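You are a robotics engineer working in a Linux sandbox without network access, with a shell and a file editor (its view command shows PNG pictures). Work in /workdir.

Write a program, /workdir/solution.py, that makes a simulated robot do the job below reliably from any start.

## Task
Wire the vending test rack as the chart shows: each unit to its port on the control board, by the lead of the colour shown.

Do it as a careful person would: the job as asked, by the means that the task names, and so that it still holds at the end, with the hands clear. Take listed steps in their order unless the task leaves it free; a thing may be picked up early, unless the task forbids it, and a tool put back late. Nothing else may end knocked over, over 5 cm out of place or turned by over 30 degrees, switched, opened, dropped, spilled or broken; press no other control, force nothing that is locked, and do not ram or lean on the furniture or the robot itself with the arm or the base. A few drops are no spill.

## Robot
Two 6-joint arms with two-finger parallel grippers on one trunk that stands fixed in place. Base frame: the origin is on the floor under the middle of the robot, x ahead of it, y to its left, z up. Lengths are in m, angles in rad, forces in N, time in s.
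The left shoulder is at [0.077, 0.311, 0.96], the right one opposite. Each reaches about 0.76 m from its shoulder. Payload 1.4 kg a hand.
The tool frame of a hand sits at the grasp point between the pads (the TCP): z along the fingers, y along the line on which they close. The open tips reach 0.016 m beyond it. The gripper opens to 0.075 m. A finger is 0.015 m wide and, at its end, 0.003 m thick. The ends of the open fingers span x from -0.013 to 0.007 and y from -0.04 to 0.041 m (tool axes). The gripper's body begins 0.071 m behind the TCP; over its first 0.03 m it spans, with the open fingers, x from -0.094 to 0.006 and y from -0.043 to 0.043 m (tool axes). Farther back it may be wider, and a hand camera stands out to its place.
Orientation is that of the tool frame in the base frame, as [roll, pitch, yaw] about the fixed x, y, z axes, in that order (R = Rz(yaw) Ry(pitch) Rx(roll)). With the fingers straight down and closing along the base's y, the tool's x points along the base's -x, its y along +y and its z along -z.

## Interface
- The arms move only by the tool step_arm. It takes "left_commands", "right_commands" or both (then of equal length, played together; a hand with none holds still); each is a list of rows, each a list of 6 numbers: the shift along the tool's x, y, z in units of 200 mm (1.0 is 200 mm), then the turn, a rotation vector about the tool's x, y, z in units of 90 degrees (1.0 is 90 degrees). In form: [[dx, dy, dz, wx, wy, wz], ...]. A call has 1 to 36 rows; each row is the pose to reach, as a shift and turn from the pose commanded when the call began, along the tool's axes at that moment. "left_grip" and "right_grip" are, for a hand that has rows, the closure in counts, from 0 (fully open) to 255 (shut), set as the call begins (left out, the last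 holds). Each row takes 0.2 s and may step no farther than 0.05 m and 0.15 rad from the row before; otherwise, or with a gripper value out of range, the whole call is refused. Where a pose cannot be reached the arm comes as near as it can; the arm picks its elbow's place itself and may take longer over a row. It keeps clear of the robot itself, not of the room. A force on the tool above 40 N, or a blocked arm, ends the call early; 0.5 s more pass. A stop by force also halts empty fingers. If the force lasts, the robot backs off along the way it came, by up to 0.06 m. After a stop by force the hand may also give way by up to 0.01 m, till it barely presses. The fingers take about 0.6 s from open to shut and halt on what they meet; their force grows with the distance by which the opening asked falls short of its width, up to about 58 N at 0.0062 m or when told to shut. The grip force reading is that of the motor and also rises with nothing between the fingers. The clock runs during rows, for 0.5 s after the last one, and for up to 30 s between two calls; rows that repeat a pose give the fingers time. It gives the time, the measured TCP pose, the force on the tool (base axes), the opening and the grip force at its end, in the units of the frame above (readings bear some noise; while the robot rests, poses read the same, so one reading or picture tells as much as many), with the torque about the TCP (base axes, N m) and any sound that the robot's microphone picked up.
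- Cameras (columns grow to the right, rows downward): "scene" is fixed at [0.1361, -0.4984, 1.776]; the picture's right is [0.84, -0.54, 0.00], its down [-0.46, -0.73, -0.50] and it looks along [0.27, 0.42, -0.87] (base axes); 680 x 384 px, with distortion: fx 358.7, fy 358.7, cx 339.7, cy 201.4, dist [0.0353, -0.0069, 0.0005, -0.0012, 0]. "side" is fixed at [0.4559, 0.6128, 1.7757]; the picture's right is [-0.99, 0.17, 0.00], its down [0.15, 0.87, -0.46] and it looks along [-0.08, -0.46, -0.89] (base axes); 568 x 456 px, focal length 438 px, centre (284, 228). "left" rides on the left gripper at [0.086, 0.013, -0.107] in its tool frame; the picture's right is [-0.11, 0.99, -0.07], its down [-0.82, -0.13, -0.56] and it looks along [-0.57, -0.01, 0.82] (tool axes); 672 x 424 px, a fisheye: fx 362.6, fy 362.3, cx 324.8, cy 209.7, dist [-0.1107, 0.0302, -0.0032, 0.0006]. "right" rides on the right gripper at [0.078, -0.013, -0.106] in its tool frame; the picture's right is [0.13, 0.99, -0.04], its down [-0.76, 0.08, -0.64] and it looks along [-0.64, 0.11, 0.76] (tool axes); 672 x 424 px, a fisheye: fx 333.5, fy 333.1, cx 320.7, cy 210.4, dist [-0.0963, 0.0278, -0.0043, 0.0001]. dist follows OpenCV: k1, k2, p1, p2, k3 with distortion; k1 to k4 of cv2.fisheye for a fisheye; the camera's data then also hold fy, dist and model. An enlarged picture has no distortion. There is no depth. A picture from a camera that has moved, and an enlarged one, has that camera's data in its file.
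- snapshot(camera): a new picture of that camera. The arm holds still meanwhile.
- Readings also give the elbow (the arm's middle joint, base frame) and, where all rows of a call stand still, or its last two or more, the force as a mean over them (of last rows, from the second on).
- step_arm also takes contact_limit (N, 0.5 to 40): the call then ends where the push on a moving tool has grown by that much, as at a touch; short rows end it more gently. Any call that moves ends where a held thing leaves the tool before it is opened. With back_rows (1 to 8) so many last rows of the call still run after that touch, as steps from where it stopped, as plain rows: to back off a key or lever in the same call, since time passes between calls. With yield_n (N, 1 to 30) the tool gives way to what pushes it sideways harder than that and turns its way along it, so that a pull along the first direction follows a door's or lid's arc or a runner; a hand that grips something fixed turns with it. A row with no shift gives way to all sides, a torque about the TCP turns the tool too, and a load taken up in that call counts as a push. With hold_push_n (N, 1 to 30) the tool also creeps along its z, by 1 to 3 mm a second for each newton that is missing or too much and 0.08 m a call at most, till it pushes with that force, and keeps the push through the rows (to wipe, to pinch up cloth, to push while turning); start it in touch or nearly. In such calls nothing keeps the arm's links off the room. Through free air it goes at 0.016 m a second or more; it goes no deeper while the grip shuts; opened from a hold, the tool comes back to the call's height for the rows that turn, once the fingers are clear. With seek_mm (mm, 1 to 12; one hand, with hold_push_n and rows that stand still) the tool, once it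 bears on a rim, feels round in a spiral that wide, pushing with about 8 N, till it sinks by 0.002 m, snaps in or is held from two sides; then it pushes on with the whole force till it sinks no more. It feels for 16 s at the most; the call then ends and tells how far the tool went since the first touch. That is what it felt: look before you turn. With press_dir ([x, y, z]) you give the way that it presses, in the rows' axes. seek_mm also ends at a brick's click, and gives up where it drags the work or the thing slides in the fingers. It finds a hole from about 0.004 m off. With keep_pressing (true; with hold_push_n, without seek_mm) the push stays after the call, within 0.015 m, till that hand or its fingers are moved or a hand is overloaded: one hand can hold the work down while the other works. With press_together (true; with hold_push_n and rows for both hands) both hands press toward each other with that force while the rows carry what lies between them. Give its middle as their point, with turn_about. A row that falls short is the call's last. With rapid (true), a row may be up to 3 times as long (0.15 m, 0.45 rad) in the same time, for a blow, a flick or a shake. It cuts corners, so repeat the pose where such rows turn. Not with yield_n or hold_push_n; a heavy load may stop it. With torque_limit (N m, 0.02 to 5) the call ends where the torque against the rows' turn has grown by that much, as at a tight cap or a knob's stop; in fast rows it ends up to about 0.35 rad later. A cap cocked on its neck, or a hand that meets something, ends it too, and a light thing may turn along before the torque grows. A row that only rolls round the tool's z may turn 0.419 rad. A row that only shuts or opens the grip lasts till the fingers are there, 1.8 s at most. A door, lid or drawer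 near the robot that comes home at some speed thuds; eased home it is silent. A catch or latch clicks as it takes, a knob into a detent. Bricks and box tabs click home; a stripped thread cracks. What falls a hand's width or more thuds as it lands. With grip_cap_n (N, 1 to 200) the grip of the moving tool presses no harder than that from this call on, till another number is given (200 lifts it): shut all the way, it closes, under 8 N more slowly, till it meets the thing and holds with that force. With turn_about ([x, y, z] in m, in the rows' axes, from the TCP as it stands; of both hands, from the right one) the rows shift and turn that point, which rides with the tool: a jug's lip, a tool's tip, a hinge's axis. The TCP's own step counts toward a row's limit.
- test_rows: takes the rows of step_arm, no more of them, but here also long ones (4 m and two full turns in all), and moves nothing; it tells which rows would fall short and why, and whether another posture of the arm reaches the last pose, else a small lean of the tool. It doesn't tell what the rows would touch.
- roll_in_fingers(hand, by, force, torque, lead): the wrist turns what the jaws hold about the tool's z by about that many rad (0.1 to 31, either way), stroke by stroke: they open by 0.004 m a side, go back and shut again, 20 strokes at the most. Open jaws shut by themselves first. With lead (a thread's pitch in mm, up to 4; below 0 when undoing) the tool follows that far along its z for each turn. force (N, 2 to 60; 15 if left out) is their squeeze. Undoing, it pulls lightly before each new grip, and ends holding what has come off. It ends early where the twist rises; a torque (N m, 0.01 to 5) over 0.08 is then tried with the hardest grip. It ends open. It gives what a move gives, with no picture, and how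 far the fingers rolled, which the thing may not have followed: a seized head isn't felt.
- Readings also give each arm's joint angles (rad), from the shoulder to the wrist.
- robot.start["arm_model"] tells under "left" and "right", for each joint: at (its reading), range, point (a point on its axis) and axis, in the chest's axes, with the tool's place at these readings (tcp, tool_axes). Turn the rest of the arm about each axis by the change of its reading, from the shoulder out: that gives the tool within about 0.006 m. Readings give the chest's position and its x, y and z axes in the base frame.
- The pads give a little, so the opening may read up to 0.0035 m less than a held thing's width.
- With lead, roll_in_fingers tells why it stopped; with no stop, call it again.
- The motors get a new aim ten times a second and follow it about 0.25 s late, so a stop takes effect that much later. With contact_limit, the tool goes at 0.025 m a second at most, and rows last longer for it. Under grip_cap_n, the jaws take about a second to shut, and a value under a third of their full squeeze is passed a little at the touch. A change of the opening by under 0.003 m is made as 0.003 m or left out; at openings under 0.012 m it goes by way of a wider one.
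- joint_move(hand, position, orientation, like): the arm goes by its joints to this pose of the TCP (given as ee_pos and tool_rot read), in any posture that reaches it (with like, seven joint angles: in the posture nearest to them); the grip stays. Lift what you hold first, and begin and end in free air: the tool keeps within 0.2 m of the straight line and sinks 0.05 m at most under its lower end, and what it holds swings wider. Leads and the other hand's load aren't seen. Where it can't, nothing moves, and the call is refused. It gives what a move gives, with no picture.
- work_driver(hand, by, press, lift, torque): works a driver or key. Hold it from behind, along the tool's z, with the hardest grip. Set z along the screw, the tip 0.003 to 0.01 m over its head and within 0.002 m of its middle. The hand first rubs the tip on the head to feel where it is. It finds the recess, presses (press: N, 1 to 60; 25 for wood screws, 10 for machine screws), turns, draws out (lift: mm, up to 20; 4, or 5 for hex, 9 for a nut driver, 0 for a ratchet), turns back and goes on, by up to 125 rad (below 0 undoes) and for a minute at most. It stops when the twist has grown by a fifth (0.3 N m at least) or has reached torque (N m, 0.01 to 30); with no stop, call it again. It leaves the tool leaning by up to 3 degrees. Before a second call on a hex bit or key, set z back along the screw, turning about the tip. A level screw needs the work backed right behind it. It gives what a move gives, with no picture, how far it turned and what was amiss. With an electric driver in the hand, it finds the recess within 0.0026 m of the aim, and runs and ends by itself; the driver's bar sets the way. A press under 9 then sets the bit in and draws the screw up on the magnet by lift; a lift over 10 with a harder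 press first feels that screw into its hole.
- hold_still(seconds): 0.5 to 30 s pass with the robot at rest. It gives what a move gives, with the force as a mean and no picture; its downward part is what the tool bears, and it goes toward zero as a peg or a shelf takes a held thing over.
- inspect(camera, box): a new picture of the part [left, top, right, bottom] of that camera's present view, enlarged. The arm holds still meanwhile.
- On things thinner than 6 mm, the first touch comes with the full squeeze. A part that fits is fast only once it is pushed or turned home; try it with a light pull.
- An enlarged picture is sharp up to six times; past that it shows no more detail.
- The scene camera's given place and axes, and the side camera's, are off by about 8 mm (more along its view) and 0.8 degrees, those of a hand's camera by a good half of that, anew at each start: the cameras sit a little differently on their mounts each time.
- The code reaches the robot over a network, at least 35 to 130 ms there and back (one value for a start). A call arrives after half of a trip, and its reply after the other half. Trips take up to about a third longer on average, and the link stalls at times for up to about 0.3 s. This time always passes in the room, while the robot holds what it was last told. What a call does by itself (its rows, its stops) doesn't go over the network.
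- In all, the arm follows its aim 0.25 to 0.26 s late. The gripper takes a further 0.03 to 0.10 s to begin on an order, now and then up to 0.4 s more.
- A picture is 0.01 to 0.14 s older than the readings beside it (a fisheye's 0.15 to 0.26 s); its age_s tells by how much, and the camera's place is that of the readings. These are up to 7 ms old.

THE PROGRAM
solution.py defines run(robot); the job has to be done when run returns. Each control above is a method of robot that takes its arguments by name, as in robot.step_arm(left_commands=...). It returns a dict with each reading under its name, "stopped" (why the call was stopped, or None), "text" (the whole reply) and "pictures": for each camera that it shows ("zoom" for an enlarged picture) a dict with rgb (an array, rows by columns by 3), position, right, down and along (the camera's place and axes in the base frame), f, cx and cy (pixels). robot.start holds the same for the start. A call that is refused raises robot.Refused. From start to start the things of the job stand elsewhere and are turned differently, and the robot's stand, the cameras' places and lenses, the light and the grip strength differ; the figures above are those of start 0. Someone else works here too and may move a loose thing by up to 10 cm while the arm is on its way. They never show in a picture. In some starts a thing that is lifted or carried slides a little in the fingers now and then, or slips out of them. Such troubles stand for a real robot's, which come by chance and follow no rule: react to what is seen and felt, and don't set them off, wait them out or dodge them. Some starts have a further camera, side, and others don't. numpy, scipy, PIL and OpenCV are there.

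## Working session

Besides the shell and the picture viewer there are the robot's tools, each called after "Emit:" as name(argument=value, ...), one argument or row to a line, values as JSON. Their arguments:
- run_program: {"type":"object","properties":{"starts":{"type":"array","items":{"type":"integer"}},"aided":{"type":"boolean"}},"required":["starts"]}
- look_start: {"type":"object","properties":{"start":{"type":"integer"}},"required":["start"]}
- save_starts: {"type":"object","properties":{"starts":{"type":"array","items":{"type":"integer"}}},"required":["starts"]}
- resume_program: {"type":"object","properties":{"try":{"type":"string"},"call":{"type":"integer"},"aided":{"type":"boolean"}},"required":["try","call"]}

Start 0 reads:
clock: 0.0
left_ee_pos: [0.2607, 0.4643, 0.9958]
left_tool_rot: [3.128, -0.004, -3.138]
left_contact_force: [-0.1, 0.0, 0.1]
left_moment: [0.02, 0.0, 0.03]
left_width: 0.075
left_grasp_force: 0.1
left_joint angles: [-0.585, 0.082, 0.0, 1.677, 1.377, 1.585, -0.581]
left_elbow: [0.0951, 0.323, 1.223]
right_ee_pos: [0.2633, -0.463, 0.9959]
right_tool_rot: [-3.124, 0.0, 3.138]
right_contact_force: [0.8, 0.2, 0.5]
right_moment: [0.0, -0.01, 0.01]
right_width: 0.075
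right_grasp_force: 0.1
right_joint angles: [-0.576, 0.084, 0.0, 1.674, 1.374, 1.585, -0.572]
right_elbow: [0.095, -0.3232, 1.2231]
chest position: [-0.0, -0.0, 0.96]
chest axes: [[1.0, 0.0, 0.0], [0.0, 1.0, 0.0], [0.0, 0.0, 1.0]]
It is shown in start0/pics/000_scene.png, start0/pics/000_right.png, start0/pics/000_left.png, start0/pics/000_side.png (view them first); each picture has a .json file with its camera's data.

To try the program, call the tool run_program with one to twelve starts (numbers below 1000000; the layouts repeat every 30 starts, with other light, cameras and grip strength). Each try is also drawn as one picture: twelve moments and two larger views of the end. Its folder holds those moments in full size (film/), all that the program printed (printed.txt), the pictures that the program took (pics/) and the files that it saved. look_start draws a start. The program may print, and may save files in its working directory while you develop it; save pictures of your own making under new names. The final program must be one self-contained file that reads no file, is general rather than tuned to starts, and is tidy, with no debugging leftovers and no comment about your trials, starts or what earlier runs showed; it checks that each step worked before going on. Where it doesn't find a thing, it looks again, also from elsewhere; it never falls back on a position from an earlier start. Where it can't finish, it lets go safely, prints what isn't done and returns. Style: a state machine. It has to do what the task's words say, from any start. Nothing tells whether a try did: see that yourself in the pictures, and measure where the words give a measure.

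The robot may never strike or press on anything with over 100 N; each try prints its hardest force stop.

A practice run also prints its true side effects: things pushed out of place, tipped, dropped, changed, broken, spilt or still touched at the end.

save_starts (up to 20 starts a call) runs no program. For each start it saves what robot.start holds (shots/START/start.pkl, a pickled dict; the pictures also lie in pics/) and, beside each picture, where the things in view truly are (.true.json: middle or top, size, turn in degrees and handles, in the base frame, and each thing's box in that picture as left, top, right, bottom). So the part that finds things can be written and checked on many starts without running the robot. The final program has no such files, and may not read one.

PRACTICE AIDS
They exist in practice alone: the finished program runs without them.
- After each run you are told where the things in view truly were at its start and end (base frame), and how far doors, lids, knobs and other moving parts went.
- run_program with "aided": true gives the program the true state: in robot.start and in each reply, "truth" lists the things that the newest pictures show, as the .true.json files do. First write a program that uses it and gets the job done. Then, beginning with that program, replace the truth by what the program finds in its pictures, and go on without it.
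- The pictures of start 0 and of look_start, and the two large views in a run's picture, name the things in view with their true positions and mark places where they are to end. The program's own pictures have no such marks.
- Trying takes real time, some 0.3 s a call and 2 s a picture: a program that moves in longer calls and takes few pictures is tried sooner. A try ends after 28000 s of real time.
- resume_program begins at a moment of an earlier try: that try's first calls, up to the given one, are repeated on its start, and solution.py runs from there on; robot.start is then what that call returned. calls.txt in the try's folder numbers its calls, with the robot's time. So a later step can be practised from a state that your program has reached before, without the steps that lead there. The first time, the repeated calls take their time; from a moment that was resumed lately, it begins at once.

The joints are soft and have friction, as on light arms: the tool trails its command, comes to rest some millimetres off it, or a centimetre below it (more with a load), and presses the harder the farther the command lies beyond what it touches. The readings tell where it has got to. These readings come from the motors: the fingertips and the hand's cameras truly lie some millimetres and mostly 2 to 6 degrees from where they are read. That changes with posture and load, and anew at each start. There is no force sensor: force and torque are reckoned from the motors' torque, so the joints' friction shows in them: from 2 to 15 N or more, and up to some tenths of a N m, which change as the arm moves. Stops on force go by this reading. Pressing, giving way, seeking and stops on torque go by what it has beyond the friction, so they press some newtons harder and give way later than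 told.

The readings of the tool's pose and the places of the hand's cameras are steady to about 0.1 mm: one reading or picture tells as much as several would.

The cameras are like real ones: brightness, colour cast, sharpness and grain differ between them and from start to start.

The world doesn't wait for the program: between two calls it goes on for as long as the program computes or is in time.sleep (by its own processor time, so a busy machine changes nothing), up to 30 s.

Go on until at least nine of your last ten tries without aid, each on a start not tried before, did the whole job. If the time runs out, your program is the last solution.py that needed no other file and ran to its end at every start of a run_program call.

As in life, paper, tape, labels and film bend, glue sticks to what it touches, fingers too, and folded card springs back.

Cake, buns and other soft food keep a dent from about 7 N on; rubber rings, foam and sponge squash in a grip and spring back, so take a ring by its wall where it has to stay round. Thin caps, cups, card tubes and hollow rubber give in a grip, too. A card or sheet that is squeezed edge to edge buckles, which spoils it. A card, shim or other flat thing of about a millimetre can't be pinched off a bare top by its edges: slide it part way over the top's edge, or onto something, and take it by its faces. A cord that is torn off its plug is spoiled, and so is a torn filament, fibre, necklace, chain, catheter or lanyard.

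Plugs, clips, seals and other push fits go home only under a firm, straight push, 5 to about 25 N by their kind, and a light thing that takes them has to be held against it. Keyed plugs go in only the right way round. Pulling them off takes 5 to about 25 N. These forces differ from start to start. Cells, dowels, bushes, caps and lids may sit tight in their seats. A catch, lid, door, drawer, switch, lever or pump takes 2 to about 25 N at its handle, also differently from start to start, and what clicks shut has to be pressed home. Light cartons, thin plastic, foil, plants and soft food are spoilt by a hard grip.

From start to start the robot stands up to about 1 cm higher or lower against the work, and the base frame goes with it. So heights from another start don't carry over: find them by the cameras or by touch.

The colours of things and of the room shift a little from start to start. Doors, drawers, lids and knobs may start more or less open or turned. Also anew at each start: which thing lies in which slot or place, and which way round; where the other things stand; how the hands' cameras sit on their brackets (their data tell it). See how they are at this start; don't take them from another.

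```bash
cd /workdir; ls -laR . | head -50; for f in start0/pics/*.json; do echo $f; cat $f; echo; done; nproc; free -g; python3 -c "import cv2, scipy, numpy; print(cv2.__version__, scipy.__version__, numpy.__version__)"
```

```text
.:
total 16
drwxr-xr-x  4 agent agent 4096 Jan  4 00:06 .
drwxr-xr-x 22 root  root  4096 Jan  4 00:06 ..
drwxr-xr-x  2 agent agent 4096 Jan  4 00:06 pics
drwxr-xr-x  3 agent agent 4096 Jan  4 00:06 start0

./pics:
total 8
drwxr-xr-x 2 agent agent 4096 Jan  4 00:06 .
drwxr-xr-x 4 agent agent 4096 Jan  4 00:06 ..

./start0:
total 12
drwxr-xr-x 3 agent agent 4096 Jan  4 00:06 .
drwxr-xr-x 4 agent agent 4096 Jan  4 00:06 ..
drwxr-xr-x 2 agent agent 4096 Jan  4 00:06 pics

./start0/pics:
total 1640
drwxr-xr-x 2 agent agent   4096 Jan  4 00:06 .
drwxr-xr-x 3 agent agent   4096 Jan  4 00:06 ..
-rw-r--r-- 1 agent agent    274 Jan  1  1970 000_left.json
-rw-r--r-- 1 agent agent 396246 Jan  1  1970 000_left.png
-rw-r--r-- 1 agent agent    276 Jan  1  1970 000_right.json
-rw-r--r-- 1 agent agent 400908 Jan  1  1970 000_right.png
-rw-r--r-- 1 agent agent    277 Jan  1  1970 000_scene.json
-rw-r--r-- 1 agent agent 427255 Jan  1  1970 000_scene.png
-rw-r--r-- 1 agent agent    198 Jan  1  1970 000_side.json
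-rw-r--r-- 1 agent agent 423431 Jan  1  1970 000_side.png
start0/pics/000_left.json
{"position": [0.1748, 0.4749, 1.1042], "right": [0.1041, 0.9915, 0.0781], "down": [0.8179, -0.1301, 0.5604], "along": [0.5657, 0.0055, -0.8245], "f": 362.6, "cx": 324.8, "cy": 209.7, "fy": 362.3, "dist": [-0.1107, 0.0302, -0.0032, 0.0006], "model": "fisheye", "age_s": 0.23}
start0/pics/000_right.json
{"position": [0.1858, -0.4749, 1.1021], "right": [-0.1261, 0.9919, 0.0174], "down": [0.7613, 0.0855, 0.6428], "along": [0.6361, 0.0943, -0.7658], "f": 333.5, "cx": 320.7, "cy": 210.4, "fy": 333.1, "dist": [-0.0963, 0.0278, -0.0043, 0.0001], "model": "fisheye", "age_s": 0.218}
start0/pics/000_scene.json
{"position": [0.1361, -0.4984, 1.776], "right": [0.8441, -0.5362, 0.0], "down": [-0.4639, -0.7303, -0.5015], "along": [0.2689, 0.4233, -0.8652], "f": 358.7, "cx": 339.7, "cy": 201.4, "fy": 358.7, "dist": [0.0353, -0.0069, 0.0005, -0.0012, 0], "model": "radial", "age_s": 0.077}
start0/pics/000_side.json
{"position": [0.4559, 0.6128, 1.7757], "right": [-0.9853, 0.1707, 0.0], "down": [0.1513, 0.8731, -0.4634], "along": [-0.0791, -0.4566, -0.8861], "f": 438.3, "cx": 284.0, "cy": 228.0, "age_s": 0.082}
2
               total        used        free      shared  buff/cache   available
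Mem:               3           0           3           0           0           3
Swap:              0           0           0
4.12.0 1.16.1 2.3.5
```

View /workdir/start0/pics/000_scene.png

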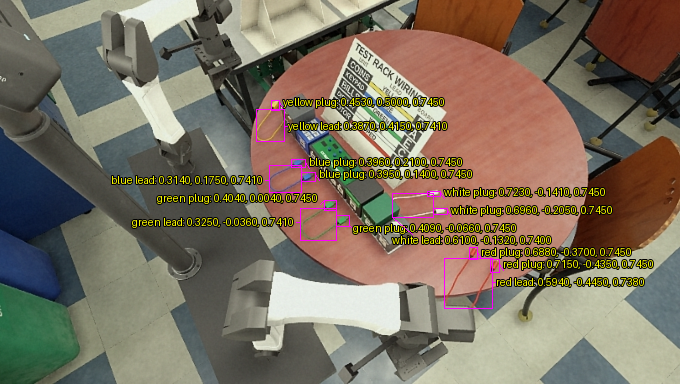

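View /workdir/start0/pics/000_side.png

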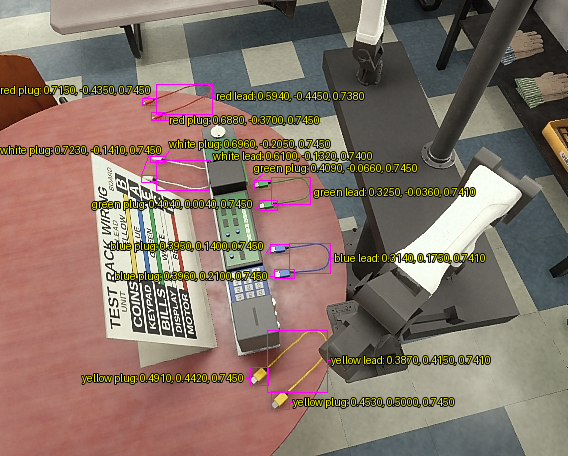

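View /workdir/start0/pics/000_left.png

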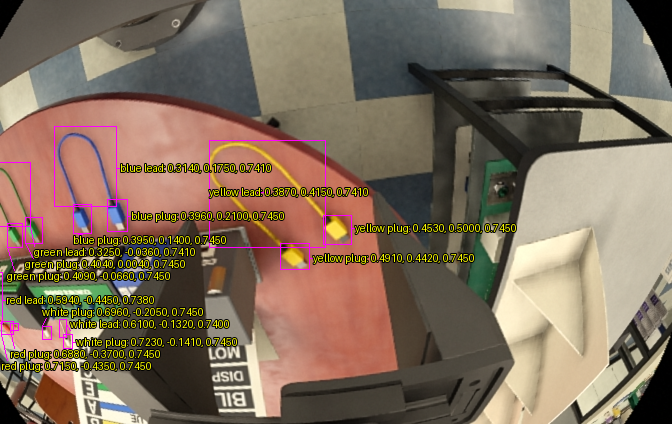

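View /workdir/start0/pics/000_right.png

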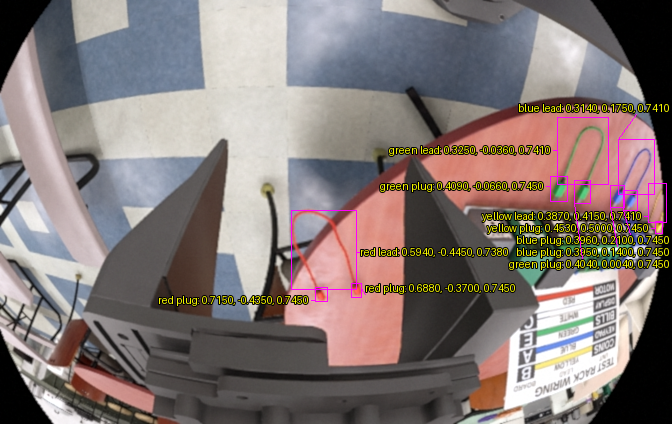

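Emit:
save_starts(
  starts=[0,1,2,3,4,5,6,7,8,9,10,11,12,13,14,15,16,17,18,19],
)

```text
shots/0: start.pkl, pics/000_scene.true.json, pics/000_right.true.json, pics/000_left.true.json, pics/000_side.true.json
shots/1: start.pkl, pics/000_scene.true.json, pics/000_right.true.json, pics/000_left.true.json, pics/000_side.true.json
shots/2: start.pkl, pics/000_scene.true.json, pics/000_right.true.json, pics/000_left.true.json, pics/000_side.true.json
shots/3: start.pkl, pics/000_scene.true.json, pics/000_right.true.json, pics/000_left.true.json, pics/000_side.true.json
shots/4: start.pkl, pics/000_scene.true.json, pics/000_right.true.json, pics/000_left.true.json, pics/000_side.true.json
shots/5: start.pkl, pics/000_scene.true.json, pics/000_right.true.json, pics/000_left.true.json, pics/000_side.true.json
shots/6: start.pkl, pics/000_scene.true.json, pics/000_right.true.json, pics/000_left.true.json, pics/000_side.true.json
shots/7: start.pkl, pics/000_scene.true.json, pics/000_right.true.json, pics/000_left.true.json, pics/000_side.true.json
shots/8: start.pkl, pics/000_scene.true.json, pics/000_right.true.json, pics/000_left.true.json, pics/000_side.true.json
shots/9: start.pkl, pics/000_scene.true.json, pics/000_right.true.json, pics/000_left.true.json, pics/000_side.true.json
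shots/10: start.pkl, pics/000_scene.true.json, pics/000_right.true.json, pics/000_left.true.json, pics/000_side.true.json
shots/11: start.pkl, pics/000_scene.true.json, pics/000_right.true.json, pics/000_left.true.json, pics/000_side.true.json
shots/12: start.pkl, pics/000_scene.true.json, pics/000_right.true.json, pics/000_left.true.json, pics/000_side.true.json
shots/13: start.pkl, pics/000_scene.true.json, pics/000_right.true.json, pics/000_left.true.json, pics/000_side.true.json
shots/14: start.pkl, pics/000_scene.true.json, pics/000_right.true.json, pics/000_left.true.json, pics/000_side.true.json
shots/15: start.pkl, pics/000_scene.true.json, pics/000_right.true.json, pics/000_left.true.json, pics/000_side.true.json
shots/16: start.pkl, pics/000_scene.true.json, pics/000_right.true.json, pics/000_left.true.json, pics/000_side.true.json
shots/17: start.pkl, pics/000_scene.true.json, pics/000_right.true.json, pics/000_left.true.json, pics/000_side.true.json
shots/18: start.pkl, pics/000_scene.true.json, pics/000_right.true.json, pics/000_left.true.json, pics/000_side.true.json
shots/19: start.pkl, pics/000_scene.true.json, pics/000_right.true.json, pics/000_left.true.json, pics/000_side.true.json
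```

```bash
cd /workdir; ls -R shots | head -40
```

```text
shots:
0
1
10
11
12
13
14
15
16
17
18
19
2
3
4
5
6
7
8
9

shots/0:
pics
start.pkl

shots/0/pics:
000_left.json
000_left.png
000_left.true.json
000_right.json
000_right.png
000_right.true.json
000_scene.json
000_scene.png
000_scene.true.json
000_side.json
000_side.png
000_side.true.json
```

```bash
cd /workdir; cat shots/0/pics/000_scene.true.json; echo; cat shots/0/pics/000_side.true.json; echo; python3 -c "
import pickle
d=pickle.load(open('shots/0/start.pkl','rb'))
for k,v in d.items():
    if k=='pictures':
        for c,p in v.items(): print(c,{a:(b if a!='rgb' else b.shape) for a,b in p.items()})
    else: print(k,v)
"
```

```text
{"time_s": 0.0, "things": [{"name": "yellow lead", "centre": [0.387, 0.415, 0.741], "corners": [[0.348, 0.364, 0.74], [0.473, 0.43, 0.745], [0.434, 0.488, 0.745], [0.327, 0.4, 0.74]], "top_z": 0.745, "box": [256, 109, 284, 141]}, {"name": "yellow plug", "centre": [0.453, 0.5, 0.745], "size": [0.018, 0.014, 0.049], "yaw": -57.0, "tilt": 90, "foot_top_z": [0.738, 0.752], "box": [271, 100, 279, 110]}, {"name": "yellow plug", "centre": [0.491, 0.442, 0.745], "size": [0.018, 0.014, 0.049], "yaw": -57.0, "tilt": 90, "foot_top_z": [0.738, 0.752]}, {"name": "blue lead", "centre": [0.314, 0.175, 0.741], "corners": [[0.373, 0.14, 0.745], [0.373, 0.21, 0.745], [0.284, 0.204, 0.74], [0.282, 0.146, 0.74]], "top_z": 0.745, "box": [269, 165, 301, 192]}, {"name": "blue plug", "centre": [0.396, 0.21, 0.745], "size": [0.018, 0.014, 0.049], "yaw": -90.0, "tilt": 90, "foot_top_z": [0.738, 0.752], "box": [291, 159, 305, 167]}, {"name": "blue plug", "centre": [0.395, 0.14, 0.745], "size": [0.018, 0.014, 0.049], "yaw": -90.0, "tilt": 90, "foot_top_z": [0.738, 0.752], "box": [301, 172, 315, 181]}, {"name":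 "green lead", "centre": [0.325, -0.036, 0.741], "corners": [[0.291, -0.065, 0.74], [0.386, -0.067, 0.745], [0.381, 0.003, 0.745], [0.288, -0.012, 0.74]], "top_z": 0.745, "box": [300, 208, 336, 240]}, {"name": "green plug", "centre": [0.404, 0.004, 0.745], "size": [0.018, 0.014, 0.049], "yaw": -86.0, "tilt": 90, "foot_top_z": [0.738, 0.752], "box": [324, 200, 336, 210]}, {"name": "green plug", "centre": [0.409, -0.066, 0.745], "size": [0.018, 0.014, 0.049], "yaw": -86.0, "tilt": 90, "foot_top_z": [0.738, 0.752], "box": [336, 215, 349, 226]}, {"name": "white lead", "centre": [0.61, -0.132, 0.74], "corners": [[0.677, -0.197, 0.745], [0.704, -0.133, 0.745], [0.558, -0.089, 0.74], [0.537, -0.125, 0.74]], "top_z": 0.745, "box": [392, 193, 433, 217]}, {"name": "white plug", "centre": [0.723, -0.141, 0.745], "size": [0.014, 0.014, 0.046], "yaw": -113.0, "tilt": 90, "foot_top_z": [0.738, 0.752], "box": [427, 191, 440, 196]}, {"name": "white plug", "centre": [0.696, -0.205, 0.745], "size": [0.014, 0.014, 0.046], "yaw": -113.0, "tilt": 90, "foot_top_z": [0.738, 0.752], "box": [433, 208, 447, 214]}, {"name": "red lead", "centre": [0.594, -0.445, 0.738], "corners": [[0.534, -0.49, 0.729], [0.695, -0.443, 0.745], [0.669, -0.378, 0.745], [0.521, -0.444, 0.737]], "top_z": 0.745, "box": [444, 258, 492, 308]}, {"name": "red plug", "centre": [0.688, -0.37, 0.745], "size": [0.014, 0.014, 0.046], "yaw": -68.0, "tilt": 90, "foot_top_z": [0.737, 0.753], "box": [469, 247, 477, 259]}, {"name": "red plug", "centre": [0.715, -0.435, 0.745], "size": [0.014, 0.014, 0.046], "yaw": -68.0, "tilt": 90, "foot_top_z": [0.737, 0.753], "box": [490, 259, 499, 272]}]}
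{"time_s": 0.0, "things": [{"name": "yellow lead", "centre": [0.387, 0.415, 0.741], "corners": [[0.348, 0.364, 0.74], [0.473, 0.43, 0.745], [0.434, 0.488, 0.745], [0.327, 0.4, 0.74]], "top_z": 0.745, "box": [267, 330, 327, 392]}, {"name": "yellow plug", "centre": [0.453, 0.5, 0.745], "size": [0.018, 0.014, 0.049], "yaw": -57.0, "tilt": 90, "foot_top_z": [0.738, 0.752], "box": [271, 391, 289, 409]}, {"name": "yellow plug", "centre": [0.491, 0.442, 0.745], "size": [0.018, 0.014, 0.049], "yaw": -57.0, "tilt": 90, "foot_top_z": [0.738, 0.752], "box": [250, 367, 268, 385]}, {"name": "blue lead", "centre": [0.314, 0.175, 0.741], "corners": [[0.373, 0.14, 0.745], [0.373, 0.21, 0.745], [0.284, 0.204, 0.74], [0.282, 0.146, 0.74]], "top_z": 0.745, "box": [289, 243, 330, 273]}, {"name": "blue plug", "centre": [0.396, 0.21, 0.745], "size": [0.018, 0.014, 0.049], "yaw": -90.0, "tilt": 90, "foot_top_z": [0.738, 0.752], "box": [274, 269, 294, 278]}, {"name": "blue plug", "centre": [0.395, 0.14, 0.745], "size": [0.018, 0.014, 0.049], "yaw": -90.0, "tilt": 90, "foot_top_z": [0.738, 0.752], "box": [270, 244, 289, 253]}, {"name": "green lead", "centre": [0.325, -0.036, 0.741], "corners": [[0.291, -0.065, 0.74], [0.386, -0.067, 0.745], [0.381, 0.003, 0.745], [0.288, -0.012, 0.74]], "top_z": 0.745, "box": [271, 177, 310, 204]}, {"name": "green plug", "centre": [0.404, 0.004, 0.745], "size": [0.018, 0.014, 0.049], "yaw": -86.0, "tilt": 90, "foot_top_z": [0.738, 0.752], "box": [259, 200, 277, 210]}, {"name": "green plug", "centre": [0.409, -0.066, 0.745], "size": [0.018, 0.014, 0.049], "yaw": -86.0, "tilt": 90, "foot_top_z": [0.738, 0.752], "box": [254, 180, 271, 189]}, {"name": "white lead", "centre": [0.61, -0.132, 0.74], "corners": [[0.677, -0.197, 0.745], [0.704, -0.133, 0.745], [0.558, -0.089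, 0.74], [0.537, -0.125, 0.74]], "top_z": 0.745, "box": [156, 160, 209, 190]}, {"name": "white plug", "centre": [0.723, -0.141, 0.745], "size": [0.014, 0.014, 0.046], "yaw": -113.0, "tilt": 90, "foot_top_z": [0.738, 0.752], "box": [141, 175, 156, 182]}, {"name": "white plug", "centre": [0.696, -0.205, 0.745], "size": [0.014, 0.014, 0.046], "yaw": -113.0, "tilt": 90, "foot_top_z": [0.738, 0.752], "box": [150, 156, 165, 162]}, {"name": "red lead", "centre": [0.594, -0.445, 0.738], "corners": [[0.534, -0.49, 0.729], [0.695, -0.443, 0.745], [0.669, -0.378, 0.745], [0.521, -0.444, 0.737]], "top_z": 0.745, "box": [156, 84, 212, 114]}, {"name": "red plug", "centre": [0.688, -0.37, 0.745], "size": [0.014, 0.014, 0.046], "yaw": -68.0, "tilt": 90, "foot_top_z": [0.737, 0.753], "box": [151, 112, 165, 120]}, {"name": "red plug", "centre": [0.715, -0.435, 0.745], "size": [0.014, 0.014, 0.046], "yaw": -68.0, "tilt": 90, "foot_top_z": [0.737, 0.753], "box": [142, 98, 156, 105]}]}
stopped None
text clock: 0.0
left_ee_pos: [0.2607, 0.4643, 0.9958]
left_tool_rot: [3.128, -0.004, -3.138]
left_contact_force: [-0.1, 0.0, 0.1]
left_moment: [0.02, 0.0, 0.03]
left_width: 0.075
left_grasp_force: 0.1
left_joint angles: [-0.585, 0.082, 0.0, 1.677, 1.377, 1.585, -0.581]
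left_elbow: [0.0951, 0.323, 1.223]
right_ee_pos: [0.2633, -0.463, 0.9959]
right_tool_rot: [-3.124, 0.0, 3.138]
right_contact_force: [0.8, 0.2, 0.5]
right_moment: [0.0, -0.01, 0.01]
right_width: 0.075
right_grasp_force: 0.1
right_joint angles: [-0.576, 0.084, 0.0, 1.674, 1.374, 1.585, -0.572]
right_elbow: [0.095, -0.3232, 1.2231]
chest position: [-0.0, -0.0, 0.96]
chest axes: [[1.0, 0.0, 0.0], [0.0, 1.0, 0.0], [0.0, 0.0, 1.0]]
clock 0.0
left_ee_pos [0.2607, 0.4643, 0.9958]
left_tool_rot [3.128, -0.004, -3.138]
left_contact_force [-0.1, 0.0, 0.1]
left_moment [0.02, 0.0, 0.03]
left_width 0.075
left_grasp_force 0.1
left_joint angles [-0.585, 0.082, 0.0, 1.677, 1.377, 1.585, -0.581]
left_elbow [0.0951, 0.323, 1.223]
right_ee_pos [0.2633, -0.463, 0.9959]
right_tool_rot [-3.124, 0.0, 3.138]
right_contact_force [0.8, 0.2, 0.5]
right_moment [0.0, -0.01, 0.01]
right_width 0.075
right_grasp_force 0.1
right_joint angles [-0.576, 0.084, 0.0, 1.674, 1.374, 1.585, -0.572]
right_elbow [0.095, -0.3232, 1.2231]
chest position [-0.0, -0.0, 0.96]
chest axes [[1.0, 0.0, 0.0], [0.0, 1.0, 0.0], [0.0, 0.0, 1.0]]
scene {'position': array([ 0.1361, -0.4984,  1.776 ]), 'right': array([ 0.8441, -0.5362,  0.    ]), 'down': array([-0.4639, -0.7303, -0.5015]), 'along': array([ 0.2689,  0.4233, -0.8652]), 'f': 358.7, 'cx': 339.7, 'cy': 201.4, 'fy': 358.7, 'dist': array([ 0.0353, -0.0069,  0.0005, -0.0012,  0.    ]), 'model': 'radial', 'age_s': 0.077, 'rgb': (384, 680, 3)}
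right {'position': array([ 0.1858, -0.4749,  1.1021]), 'right': array([-0.1261,  0.9919,  0.0174]), 'down': array([0.7613, 0.0855, 0.6428]), 'along': array([ 0.6361,  0.0943, -0.7658]), 'f': 333.5, 'cx': 320.7, 'cy': 210.4, 'fy': 333.1, 'dist': array([-0.0963,  0.0278, -0.0043,  0.0001]), 'model': 'fisheye', 'age_s': 0.218, 'rgb': (424, 672, 3)}
left {'position': array([0.1748, 0.4749, 1.1042]), 'right': array([0.1041, 0.9915, 0.0781]), 'down': array([ 0.8179, -0.1301,  0.5604]), 'along': array([ 0.5657,  0.0055, -0.8245]), 'f': 362.6, 'cx': 324.8, 'cy': 209.7, 'fy': 362.3, 'dist': array([-0.1107,  0.0302, -0.0032,  0.0006]), 'model': 'fisheye', 'age_s': 0.23, 'rgb': (424, 672, 3)}
side {'position': array([0.4559, 0.6128, 1.7757]), 'right': array([-0.9853,  0.1707,  0.    ]), 'down': array([ 0.1513,  0.8731, -0.4634]), 'along': array([-0.0791, -0.4566, -0.8861]), 'f': 438.3, 'cx': 284.0, 'cy': 228.0, 'age_s': 0.082, 'rgb': (456, 568, 3)}
arm_model {'left': {'at': [-0.58434, 0.08221, 0.0, 1.67796, 1.37619, 1.58441, -0.58119], 'range': [[-2.58309, 3.01942], [-1.53589, 2.05949], [0.0, 0.0], [0.03491, 3.05433], [-1.53589, 1.53589], [0.03491, 3.10669], [-2.05949, 2.05949]], 'point': [[0.06, 0.3, -0.0409], [0.0767, 0.311, 0.0], [0.0767, 0.311, 0.0], [0.0948, 0.323, 0.2631], [0.3049, 0.462, 0.2759], [0.3381, 0.484, 0.2021], [0.3051, 0.4627, 0.1666]], 'axis': [[0.0, 0.0, -1.0], [-0.5517, 0.834, 0.0], [0.0, 0.0, 0.0], [-0.5517, 0.834, 0.0], [-0.5517, 0.834, 0.0], [0.834, 0.5517, 0.0051], [0.0032, -0.0142, 0.9999]], 'slides': [False, False, False, False, False, False, False], 'tcp': [0.2607, 0.4644, 0.0358], 'tool_axes': [[-1.0, -0.0033, 0.0032], [-0.0033, 0.9999, 0.0142], [-0.0032, 0.0142, -0.9999]]}, 'right': {'at': [-0.57561, 0.0843, 0.0, 1.67447, 1.3734, 1.58493, -0.5716], 'range':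 [[-2.58309, 3.01942], [-1.53589, 2.05949], [0.0, 0.0], [0.03491, 3.05433], [-1.53589, 1.53589], [0.03491, 3.10669], [-2.05949, 2.05949]], 'point': [[0.06, -0.3, -0.0409], [0.0768, -0.3109, 0.0], [0.0768, -0.3109, 0.0], [0.0955, -0.323, 0.2631], [0.3068, -0.4601, 0.2762], [0.3405, -0.482, 0.2026], [0.3073, -0.4611, 0.1669]], 'axis': [[0.0, 0.0, 1.0], [0.5443, 0.8389, 0.0], [0.0, 0.0, 0.0], [0.5443, 0.8389, 0.0], [0.5443, 0.8389, 0.0], [-0.8388, 0.5443, -0.0094], [0.0002, -0.017, -0.9999]], 'slides': [False, False, False, False, False, False, False], 'tcp': [0.2634, -0.4631, 0.0359], 'tool_axes': [[-1.0, 0.004, -0.0002], [0.004, 0.9998, -0.017], [0.0002, -0.017, -0.9999]]}}
```

Emit:
save_starts(
  starts=[20,21,22,23,24,25,26,27,28,29,30,31,32,33,34,35,36,37,38,39],
)

```text
shots/20: start.pkl, pics/000_scene.true.json, pics/000_right.true.json, pics/000_left.true.json, pics/000_side.true.json
shots/21: start.pkl, pics/000_scene.true.json, pics/000_right.true.json, pics/000_left.true.json, pics/000_side.true.json
shots/22: start.pkl, pics/000_scene.true.json, pics/000_right.true.json, pics/000_left.true.json, pics/000_side.true.json
shots/23: start.pkl, pics/000_scene.true.json, pics/000_right.true.json, pics/000_left.true.json, pics/000_side.true.json
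shots/24: start.pkl, pics/000_scene.true.json, pics/000_right.true.json, pics/000_left.true.json, pics/000_side.true.json
shots/25: start.pkl, pics/000_scene.true.json, pics/000_right.true.json, pics/000_left.true.json, pics/000_side.true.json
shots/26: start.pkl, pics/000_scene.true.json, pics/000_right.true.json, pics/000_left.true.json, pics/000_side.true.json
shots/27: start.pkl, pics/000_scene.true.json, pics/000_right.true.json, pics/000_left.true.json, pics/000_side.true.json
shots/28: start.pkl, pics/000_scene.true.json, pics/000_right.true.json, pics/000_left.true.json, pics/000_side.true.json
shots/29: start.pkl, pics/000_scene.true.json, pics/000_right.true.json, pics/000_left.true.json, pics/000_side.true.json
shots/30: start.pkl, pics/000_scene.true.json, pics/000_right.true.json, pics/000_left.true.json, pics/000_side.true.json
shots/31: start.pkl, pics/000_scene.true.json, pics/000_right.true.json, pics/000_left.true.json, pics/000_side.true.json
shots/32: start.pkl, pics/000_scene.true.json, pics/000_right.true.json, pics/000_left.true.json, pics/000_side.true.json
shots/33: start.pkl, pics/000_scene.true.json, pics/000_right.true.json, pics/000_left.true.json, pics/000_side.true.json
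shots/34: start.pkl, pics/000_scene.true.json, pics/000_right.true.json, pics/000_left.true.json, pics/000_side.true.json
shots/35: start.pkl, pics/000_scene.true.json, pics/000_right.true.json, pics/000_left.true.json, pics/000_side.true.json
shots/36: start.pkl, pics/000_scene.true.json, pics/000_right.true.json, pics/000_left.true.json, pics/000_side.true.json
shots/37: start.pkl, pics/000_scene.true.json, pics/000_right.true.json, pics/000_left.true.json, pics/000_side.true.json
shots/38: start.pkl, pics/000_scene.true.json, pics/000_right.true.json, pics/000_left.true.json, pics/000_side.true.json
shots/39: start.pkl, pics/000_scene.true.json, pics/000_right.true.json, pics/000_left.true.json, pics/000_side.true.json
```

```bash
cd /workdir; mkdir -p tmp; cat > tmp/m.py <<'E'
import cv2, numpy as np, sys
for g in range(0,30,10):
    ims=[]
    for s in range(g,g+10):
        im=cv2.imread(f'shots/{s}/pics/000_scene.png')[20:340,180:600].copy()
        cv2.putText(im,str(s),(5,25),0,1,(0,255,255),2); ims.append(im)
    ims+= [ims[0]*0]*2
    cv2.imwrite(f'tmp/scene{g}.png',np.vstack([np.hstack(ims[i:i+4]) for i in (0,4,8)]))
E
python3 tmp/m.py
```

```text
(no output)
```

View /workdir/tmp/scene0.png

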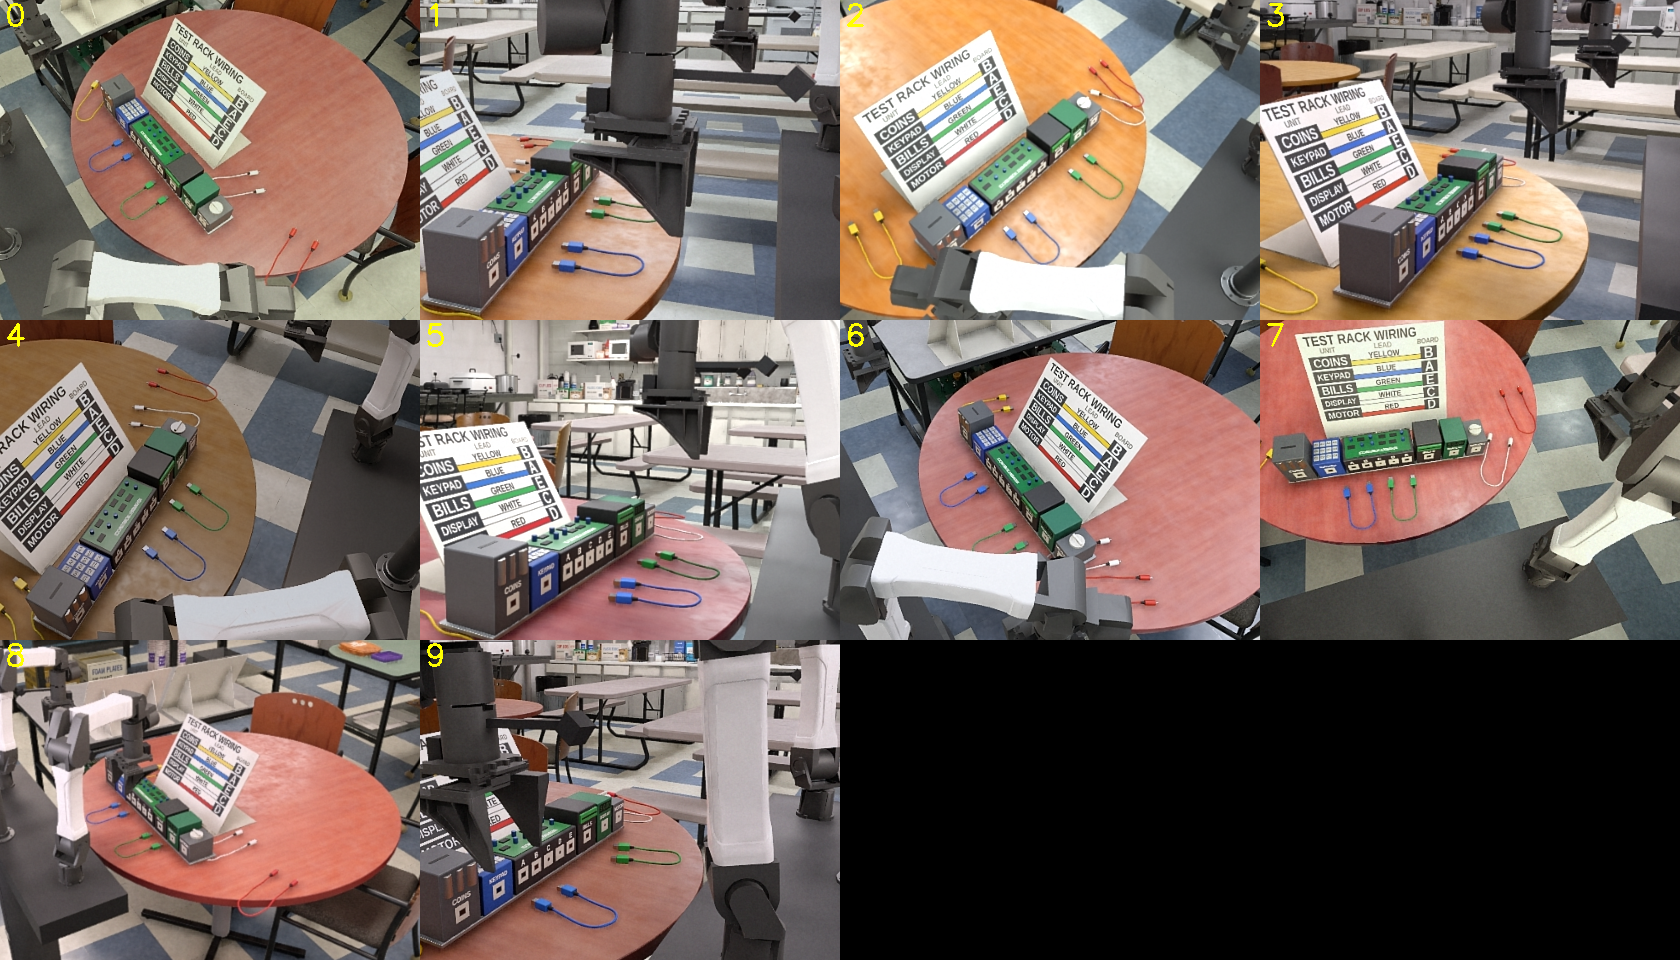

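View /workdir/tmp/scene10.png

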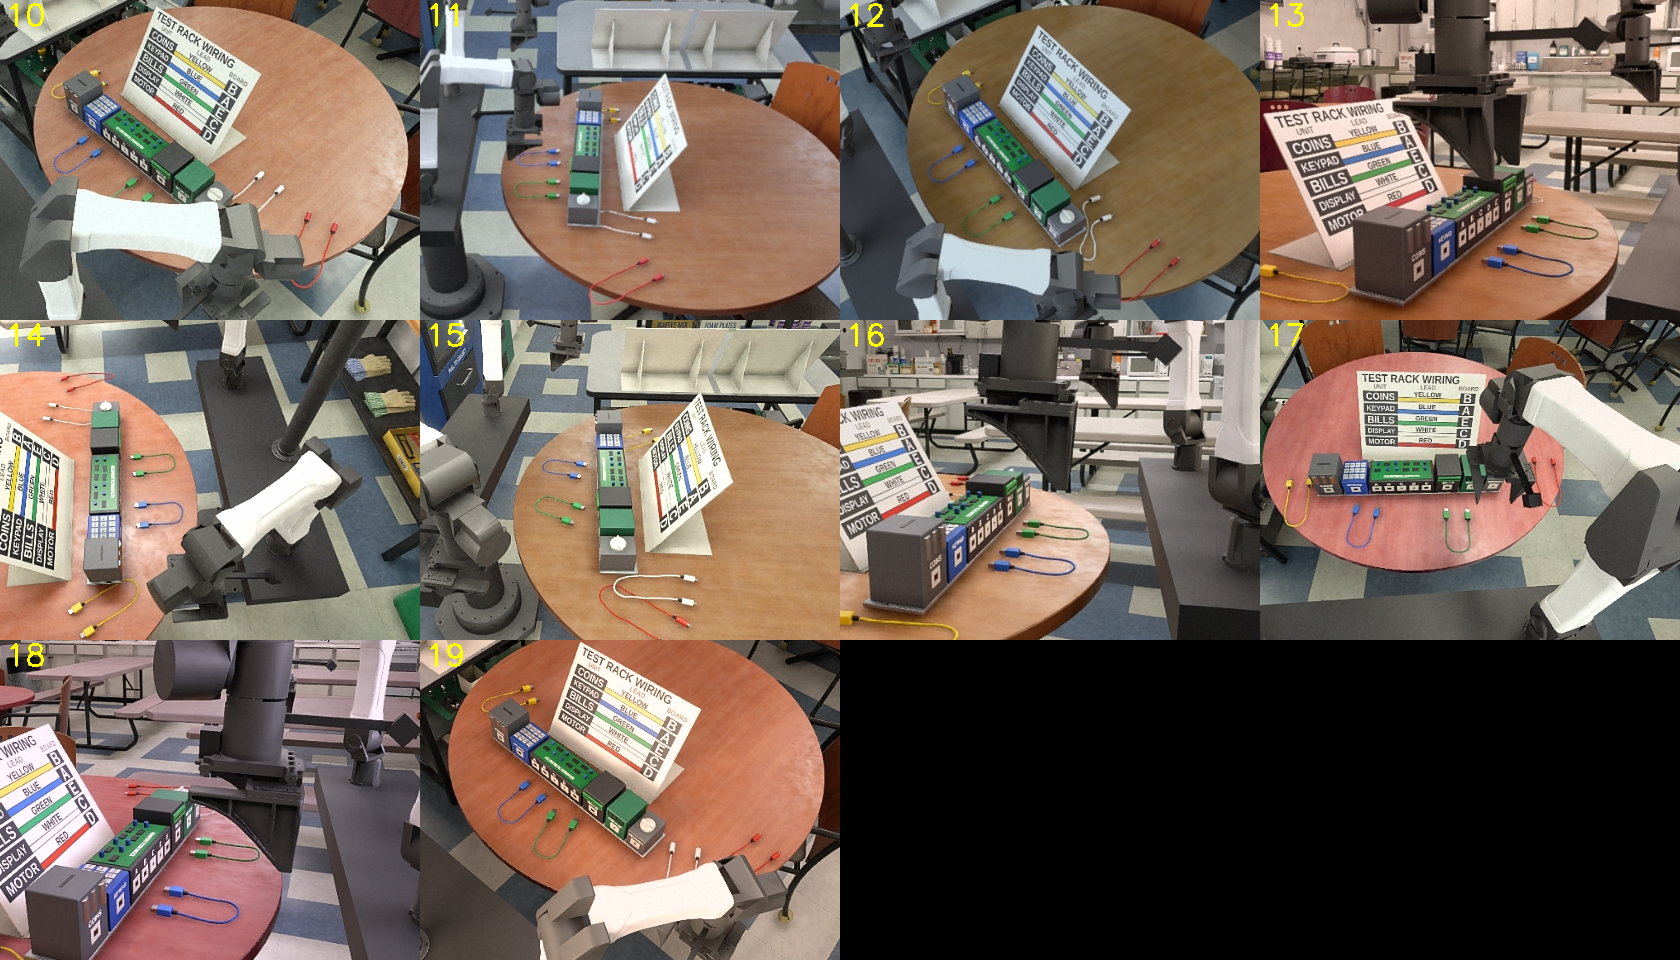

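View /workdir/tmp/scene20.png

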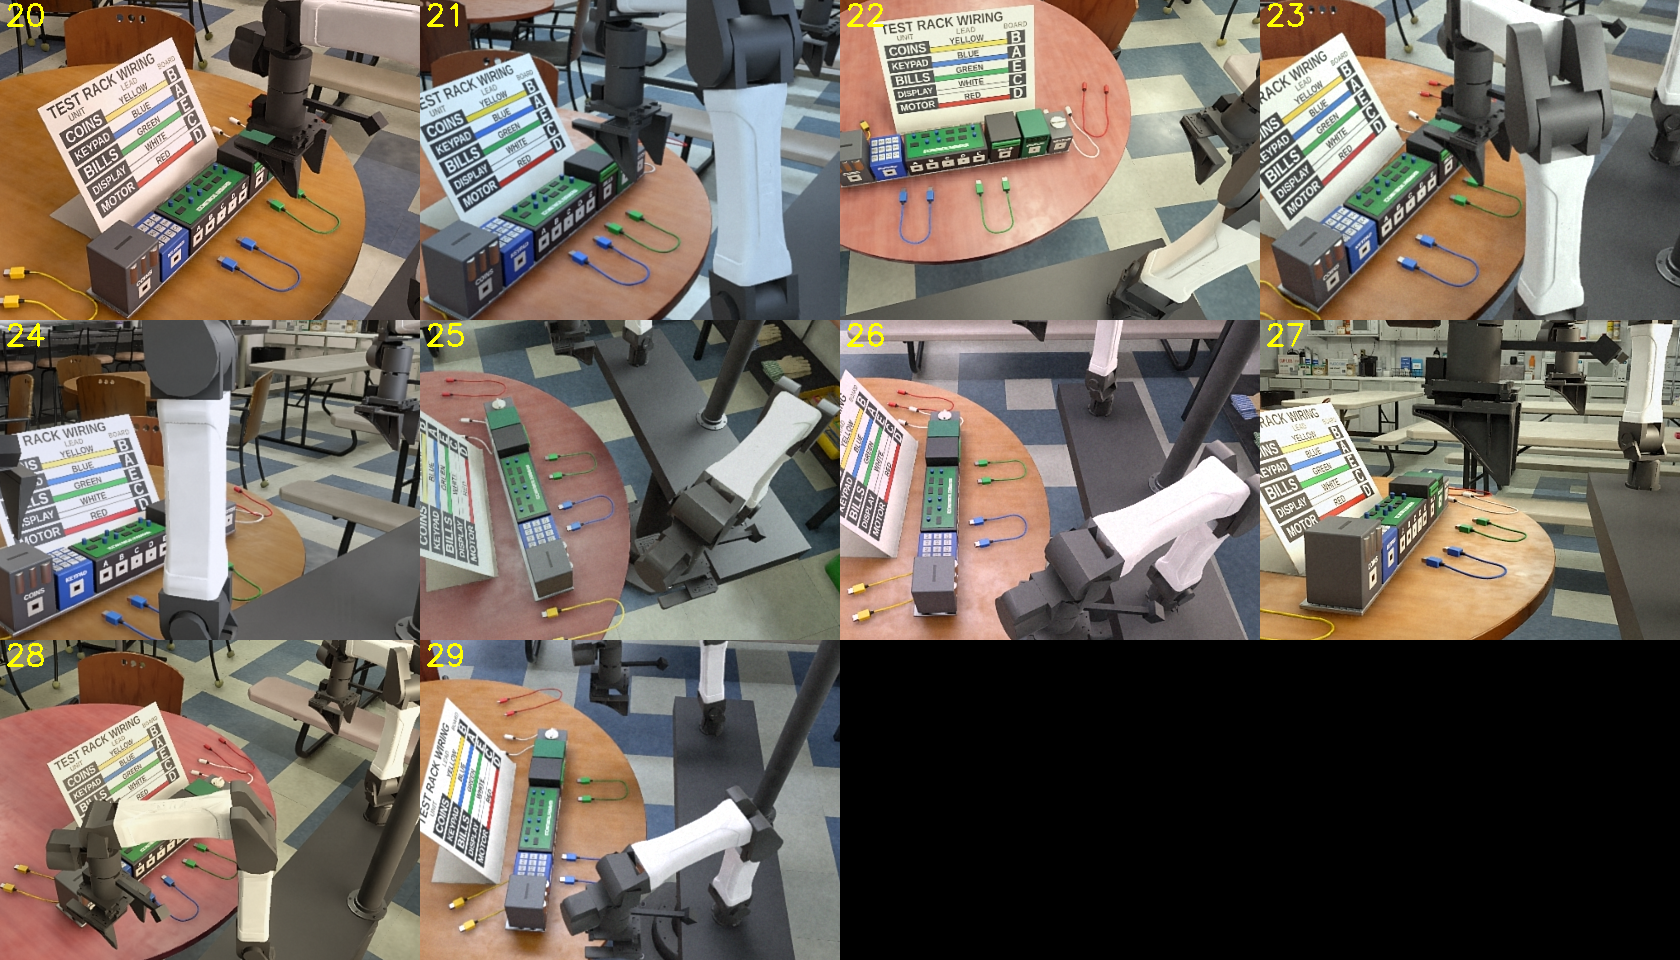

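```bash
cd /workdir; cat > tmp/t.py <<'E'
import json,glob,numpy as np,pickle
import cv2
tiles=[]
col={'yellow':(0,220,220),'blue':(255,80,0),'green':(0,160,0),'white':(120,120,120),'red':(0,0,255)}
for s in range(40):
    T={}
    for f in glob.glob(f'shots/{s}/pics/*.true.json'):
        for t in json.load(open(f))['things']:
            T[(t['name'],tuple(t.get('centre',t.get('top',[]))))]=t
    d=pickle.load(open(f'shots/{s}/start.pkl','rb'))
    print(s,list(d['pictures']),d['left_ee_pos'],d['right_ee_pos'],d['pictures']['scene']['position'],d['pictures']['scene']['rgb'].shape, set(k[0] for k in T if 'plug' not in k[0] and 'lead' not in k[0]))
    if s<30:
      print('    ',' '.join(f"{k[0][0]}{k[1]}/{t['yaw']:.0f}/{t['tilt']}" for k,t in sorted(T.items()) if 'plug' in k[0]))
      im=np.full((280,440,3),255,np.uint8)
      P=lambda p:(int(220-p[1]*330),int(330-p[0]*330))
      for k,t in T.items():
        c=col[k[0].split()[0]]
        if 'plug' in k[0]:
            a=np.radians(t['yaw']+90);u=np.array([np.cos(a),np.sin(a),0])*.024
            cv2.line(im,P(k[1]-u),P(k[1]+u),c,5)
        else: cv2.polylines(im,[np.array([P(p) for p in t['corners']])],True,c)
      cv2.putText(im,str(s),(5,25),0,1,(0,0,0),2); cv2.rectangle(im,(0,0),(439,279),(0,0,0))
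      tiles.append(im)
cv2.imwrite('tmp/lay.png',np.vstack([np.hstack(tiles[i:i+5]) for i in range(0,30,5)]))
E
python3 tmp/t.py
cat > solution.py <<'E'
import numpy as np
def run(robot):
    r=robot.inspect(camera='scene',box=[180,130,460,330])
    r=robot.inspect(camera='scene',box=[240,200,380,310])
    r=robot.inspect(camera='scene',box=[300,180,420,280])
    r=robot.inspect(camera='scene',box=[350,210,490,310])
    print({k:v for k,v in r['pictures']['zoom'].items() if k!='rgb'}, r['pictures']['zoom']['rgb'].shape, r['text'])
E
```

```text
0 ['scene', 'right', 'left', 'side'] [0.2607, 0.4643, 0.9958] [0.2633, -0.463, 0.9959] [ 0.1361 -0.4984  1.776 ] (384, 680, 3) set()
     b(0.395, 0.14, 0.745)/-90/90 b(0.396, 0.21, 0.745)/-90/90 g(0.404, 0.004, 0.745)/-86/90 g(0.409, -0.066, 0.745)/-86/90 r(0.688, -0.37, 0.745)/-68/90 r(0.715, -0.435, 0.745)/-68/90 w(0.696, -0.205, 0.745)/-113/90 w(0.723, -0.141, 0.745)/-113/90 y(0.453, 0.5, 0.745)/-57/90 y(0.491, 0.442, 0.745)/-57/90
1 ['scene', 'right', 'left', 'side'] [0.2709, 0.4559, 0.9967] [0.2545, -0.4737, 0.9995] [0.2044 0.9337 1.1956] (384, 680, 3) set()
     b(0.488, 0.188, 0.745)/-82/90 b(0.498, 0.118, 0.745)/-82/90 g(0.505, -0.036, 0.745)/-85/90 g(0.511, -0.105, 0.745)/-85/90 r(0.835, -0.422, 0.745)/-55/90 r(0.876, -0.479, 0.745)/-55/90 w(0.785, -0.208, 0.745)/-85/90 w(0.791, -0.278, 0.745)/-85/90 y(0.684, 0.422, 0.745)/-64/90 y(0.714, 0.359, 0.745)/-64/90
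2 ['scene', 'right', 'left', 'side'] [0.2699, 0.452, 1.0002] [0.2518, -0.4708, 0.9999] [0.1175 0.5352 1.7966] (384, 680, 3) set()
     b(0.439, 0.124, 0.749)/-98/90 b(0.449, 0.193, 0.749)/-98/90 g(0.424, -0.129, 0.749)/-92/90 g(0.427, -0.059, 0.749)/-92/90 r(0.61, -0.465, 0.749)/-106/90 r(0.621, -0.417, 0.749)/-106/90 w(0.561, -0.344, 0.75)/-73/88 w(0.574, -0.296, 0.749)/-81/90 y(0.748, 0.378, 0.749)/-108/90 y(0.769, 0.444, 0.749)/-108/90
3 ['scene', 'right', 'left', 'side'] [0.3084, 0.1254, 0.9912] [0.2607, -0.4676, 0.9879] [0.1979 0.985  1.1686] (384, 680, 3) {'vending test rack'}
     b(0.434, 0.096, 0.739)/-91/90 b(0.436, 0.166, 0.739)/-92/90 g(0.415, -0.039, 0.739)/-100/90 g(0.427, 0.03, 0.739)/-100/90 r(0.689, -0.488, 0.739)/-91/90 r(0.69, -0.418, 0.739)/-91/90 w(0.609, -0.327, 0.739)/-96/90 w(0.616, -0.257, 0.739)/-96/90 y(0.758, 0.358, 0.739)/-104/90 y(0.774, 0.426, 0.739)/-104/90Traceback (most recent call last):
  File "/workdir/tmp/t.py", line 17, in <module>
    c=col[k[0].split()[0]]
      ~~~^^^^^^^^^^^^^^^^^
KeyError: 'vending'
```

Emit:
run_program(
  starts=[5],
  aided=true,
)

```text
start 5: the program ran to its end; ended at 0 s after 4 calls; force stops 0; side effects: none; picture: runs/003_start5/film.png
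truly, at the start (base frame, m): yellow lead middle [0.573, 0.325, 0.738]; yellow plug middle [0.666, 0.343, 0.743], turned -83.0 degrees; yellow plug middle [0.674, 0.274, 0.743], turned -83.0 degrees; blue lead middle [0.302, 0.04, 0.739]; blue plug middle [0.374, 0.09, 0.743], turned -79.0 degrees; blue plug middle [0.388, 0.022, 0.743], turned -79.0 degrees; green lead middle [0.293, -0.108, 0.739]; green plug middle [0.381, -0.099, 0.743], turned -107.0 degrees; green plug middle [0.36, -0.165, 0.743], turned -107.0 degrees; white lead middle [0.393, -0.358, 0.738]; white plug middle [0.507, -0.355, 0.743], turned -107.0 degrees; white plug middle [0.487, -0.422, 0.743], turned -107.0 degrees; red lead middle [0.479, -0.534, 0.737]; red plug middle [0.577, -0.464, 0.743], turned -71.0 degrees; red plug middle [0.6, -0.53, 0.743], turned -71.0 degrees; vending test rack middle [0.506, -0.007, 0.798], turned -96.0 degrees
truly, at the end (base frame, m): yellow lead middle [0.573, 0.325, 0.738]; yellow plug middle [0.666, 0.343, 0.743], turned -83.0 degrees; yellow plug middle [0.674, 0.274, 0.743], turned -83.0 degrees; blue lead middle [0.302, 0.04, 0.739]; blue plug middle [0.374, 0.09, 0.743], turned -79.0 degrees; blue plug middle [0.388, 0.022, 0.743], turned -79.0 degrees; green lead middle [0.293, -0.108, 0.739]; green plug middle [0.381, -0.099, 0.743], turned -107.0 degrees; green plug middle [0.36, -0.165, 0.743], turned -107.0 degrees; white lead middle [0.393, -0.358, 0.738]; white plug middle [0.507, -0.355, 0.743], turned -107.0 degrees; white plug middle [0.487, -0.422, 0.743], turned -107.0 degrees; red lead middle [0.479, -0.534, 0.737]; red plug middle [0.577, -0.464, 0.743], turned -71.0 degrees; red plug middle [0.6, -0.53, 0.743], turned -71.0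 degrees; vending test rack middle [0.506, -0.007, 0.798], turned -96.0 degrees
{'position': array([0.1258, 0.9098, 1.0823]), 'right': array([-0.9173, -0.3983,  0.    ]), 'down': array([-0.0785,  0.1807, -0.9804]), 'along': array([ 0.3905, -0.8993, -0.1971]), 'f': 2075.2, 'cx': -45.5, 'cy': -50.1, 'age_s': 0.072} (385, 680, 3) 3.84 times; it has an f, cx and cy of its own
```

View /workdir/tmp/lay.png

```text
The path /workdir/tmp/lay.png does not exist. Please provide a valid path.
```

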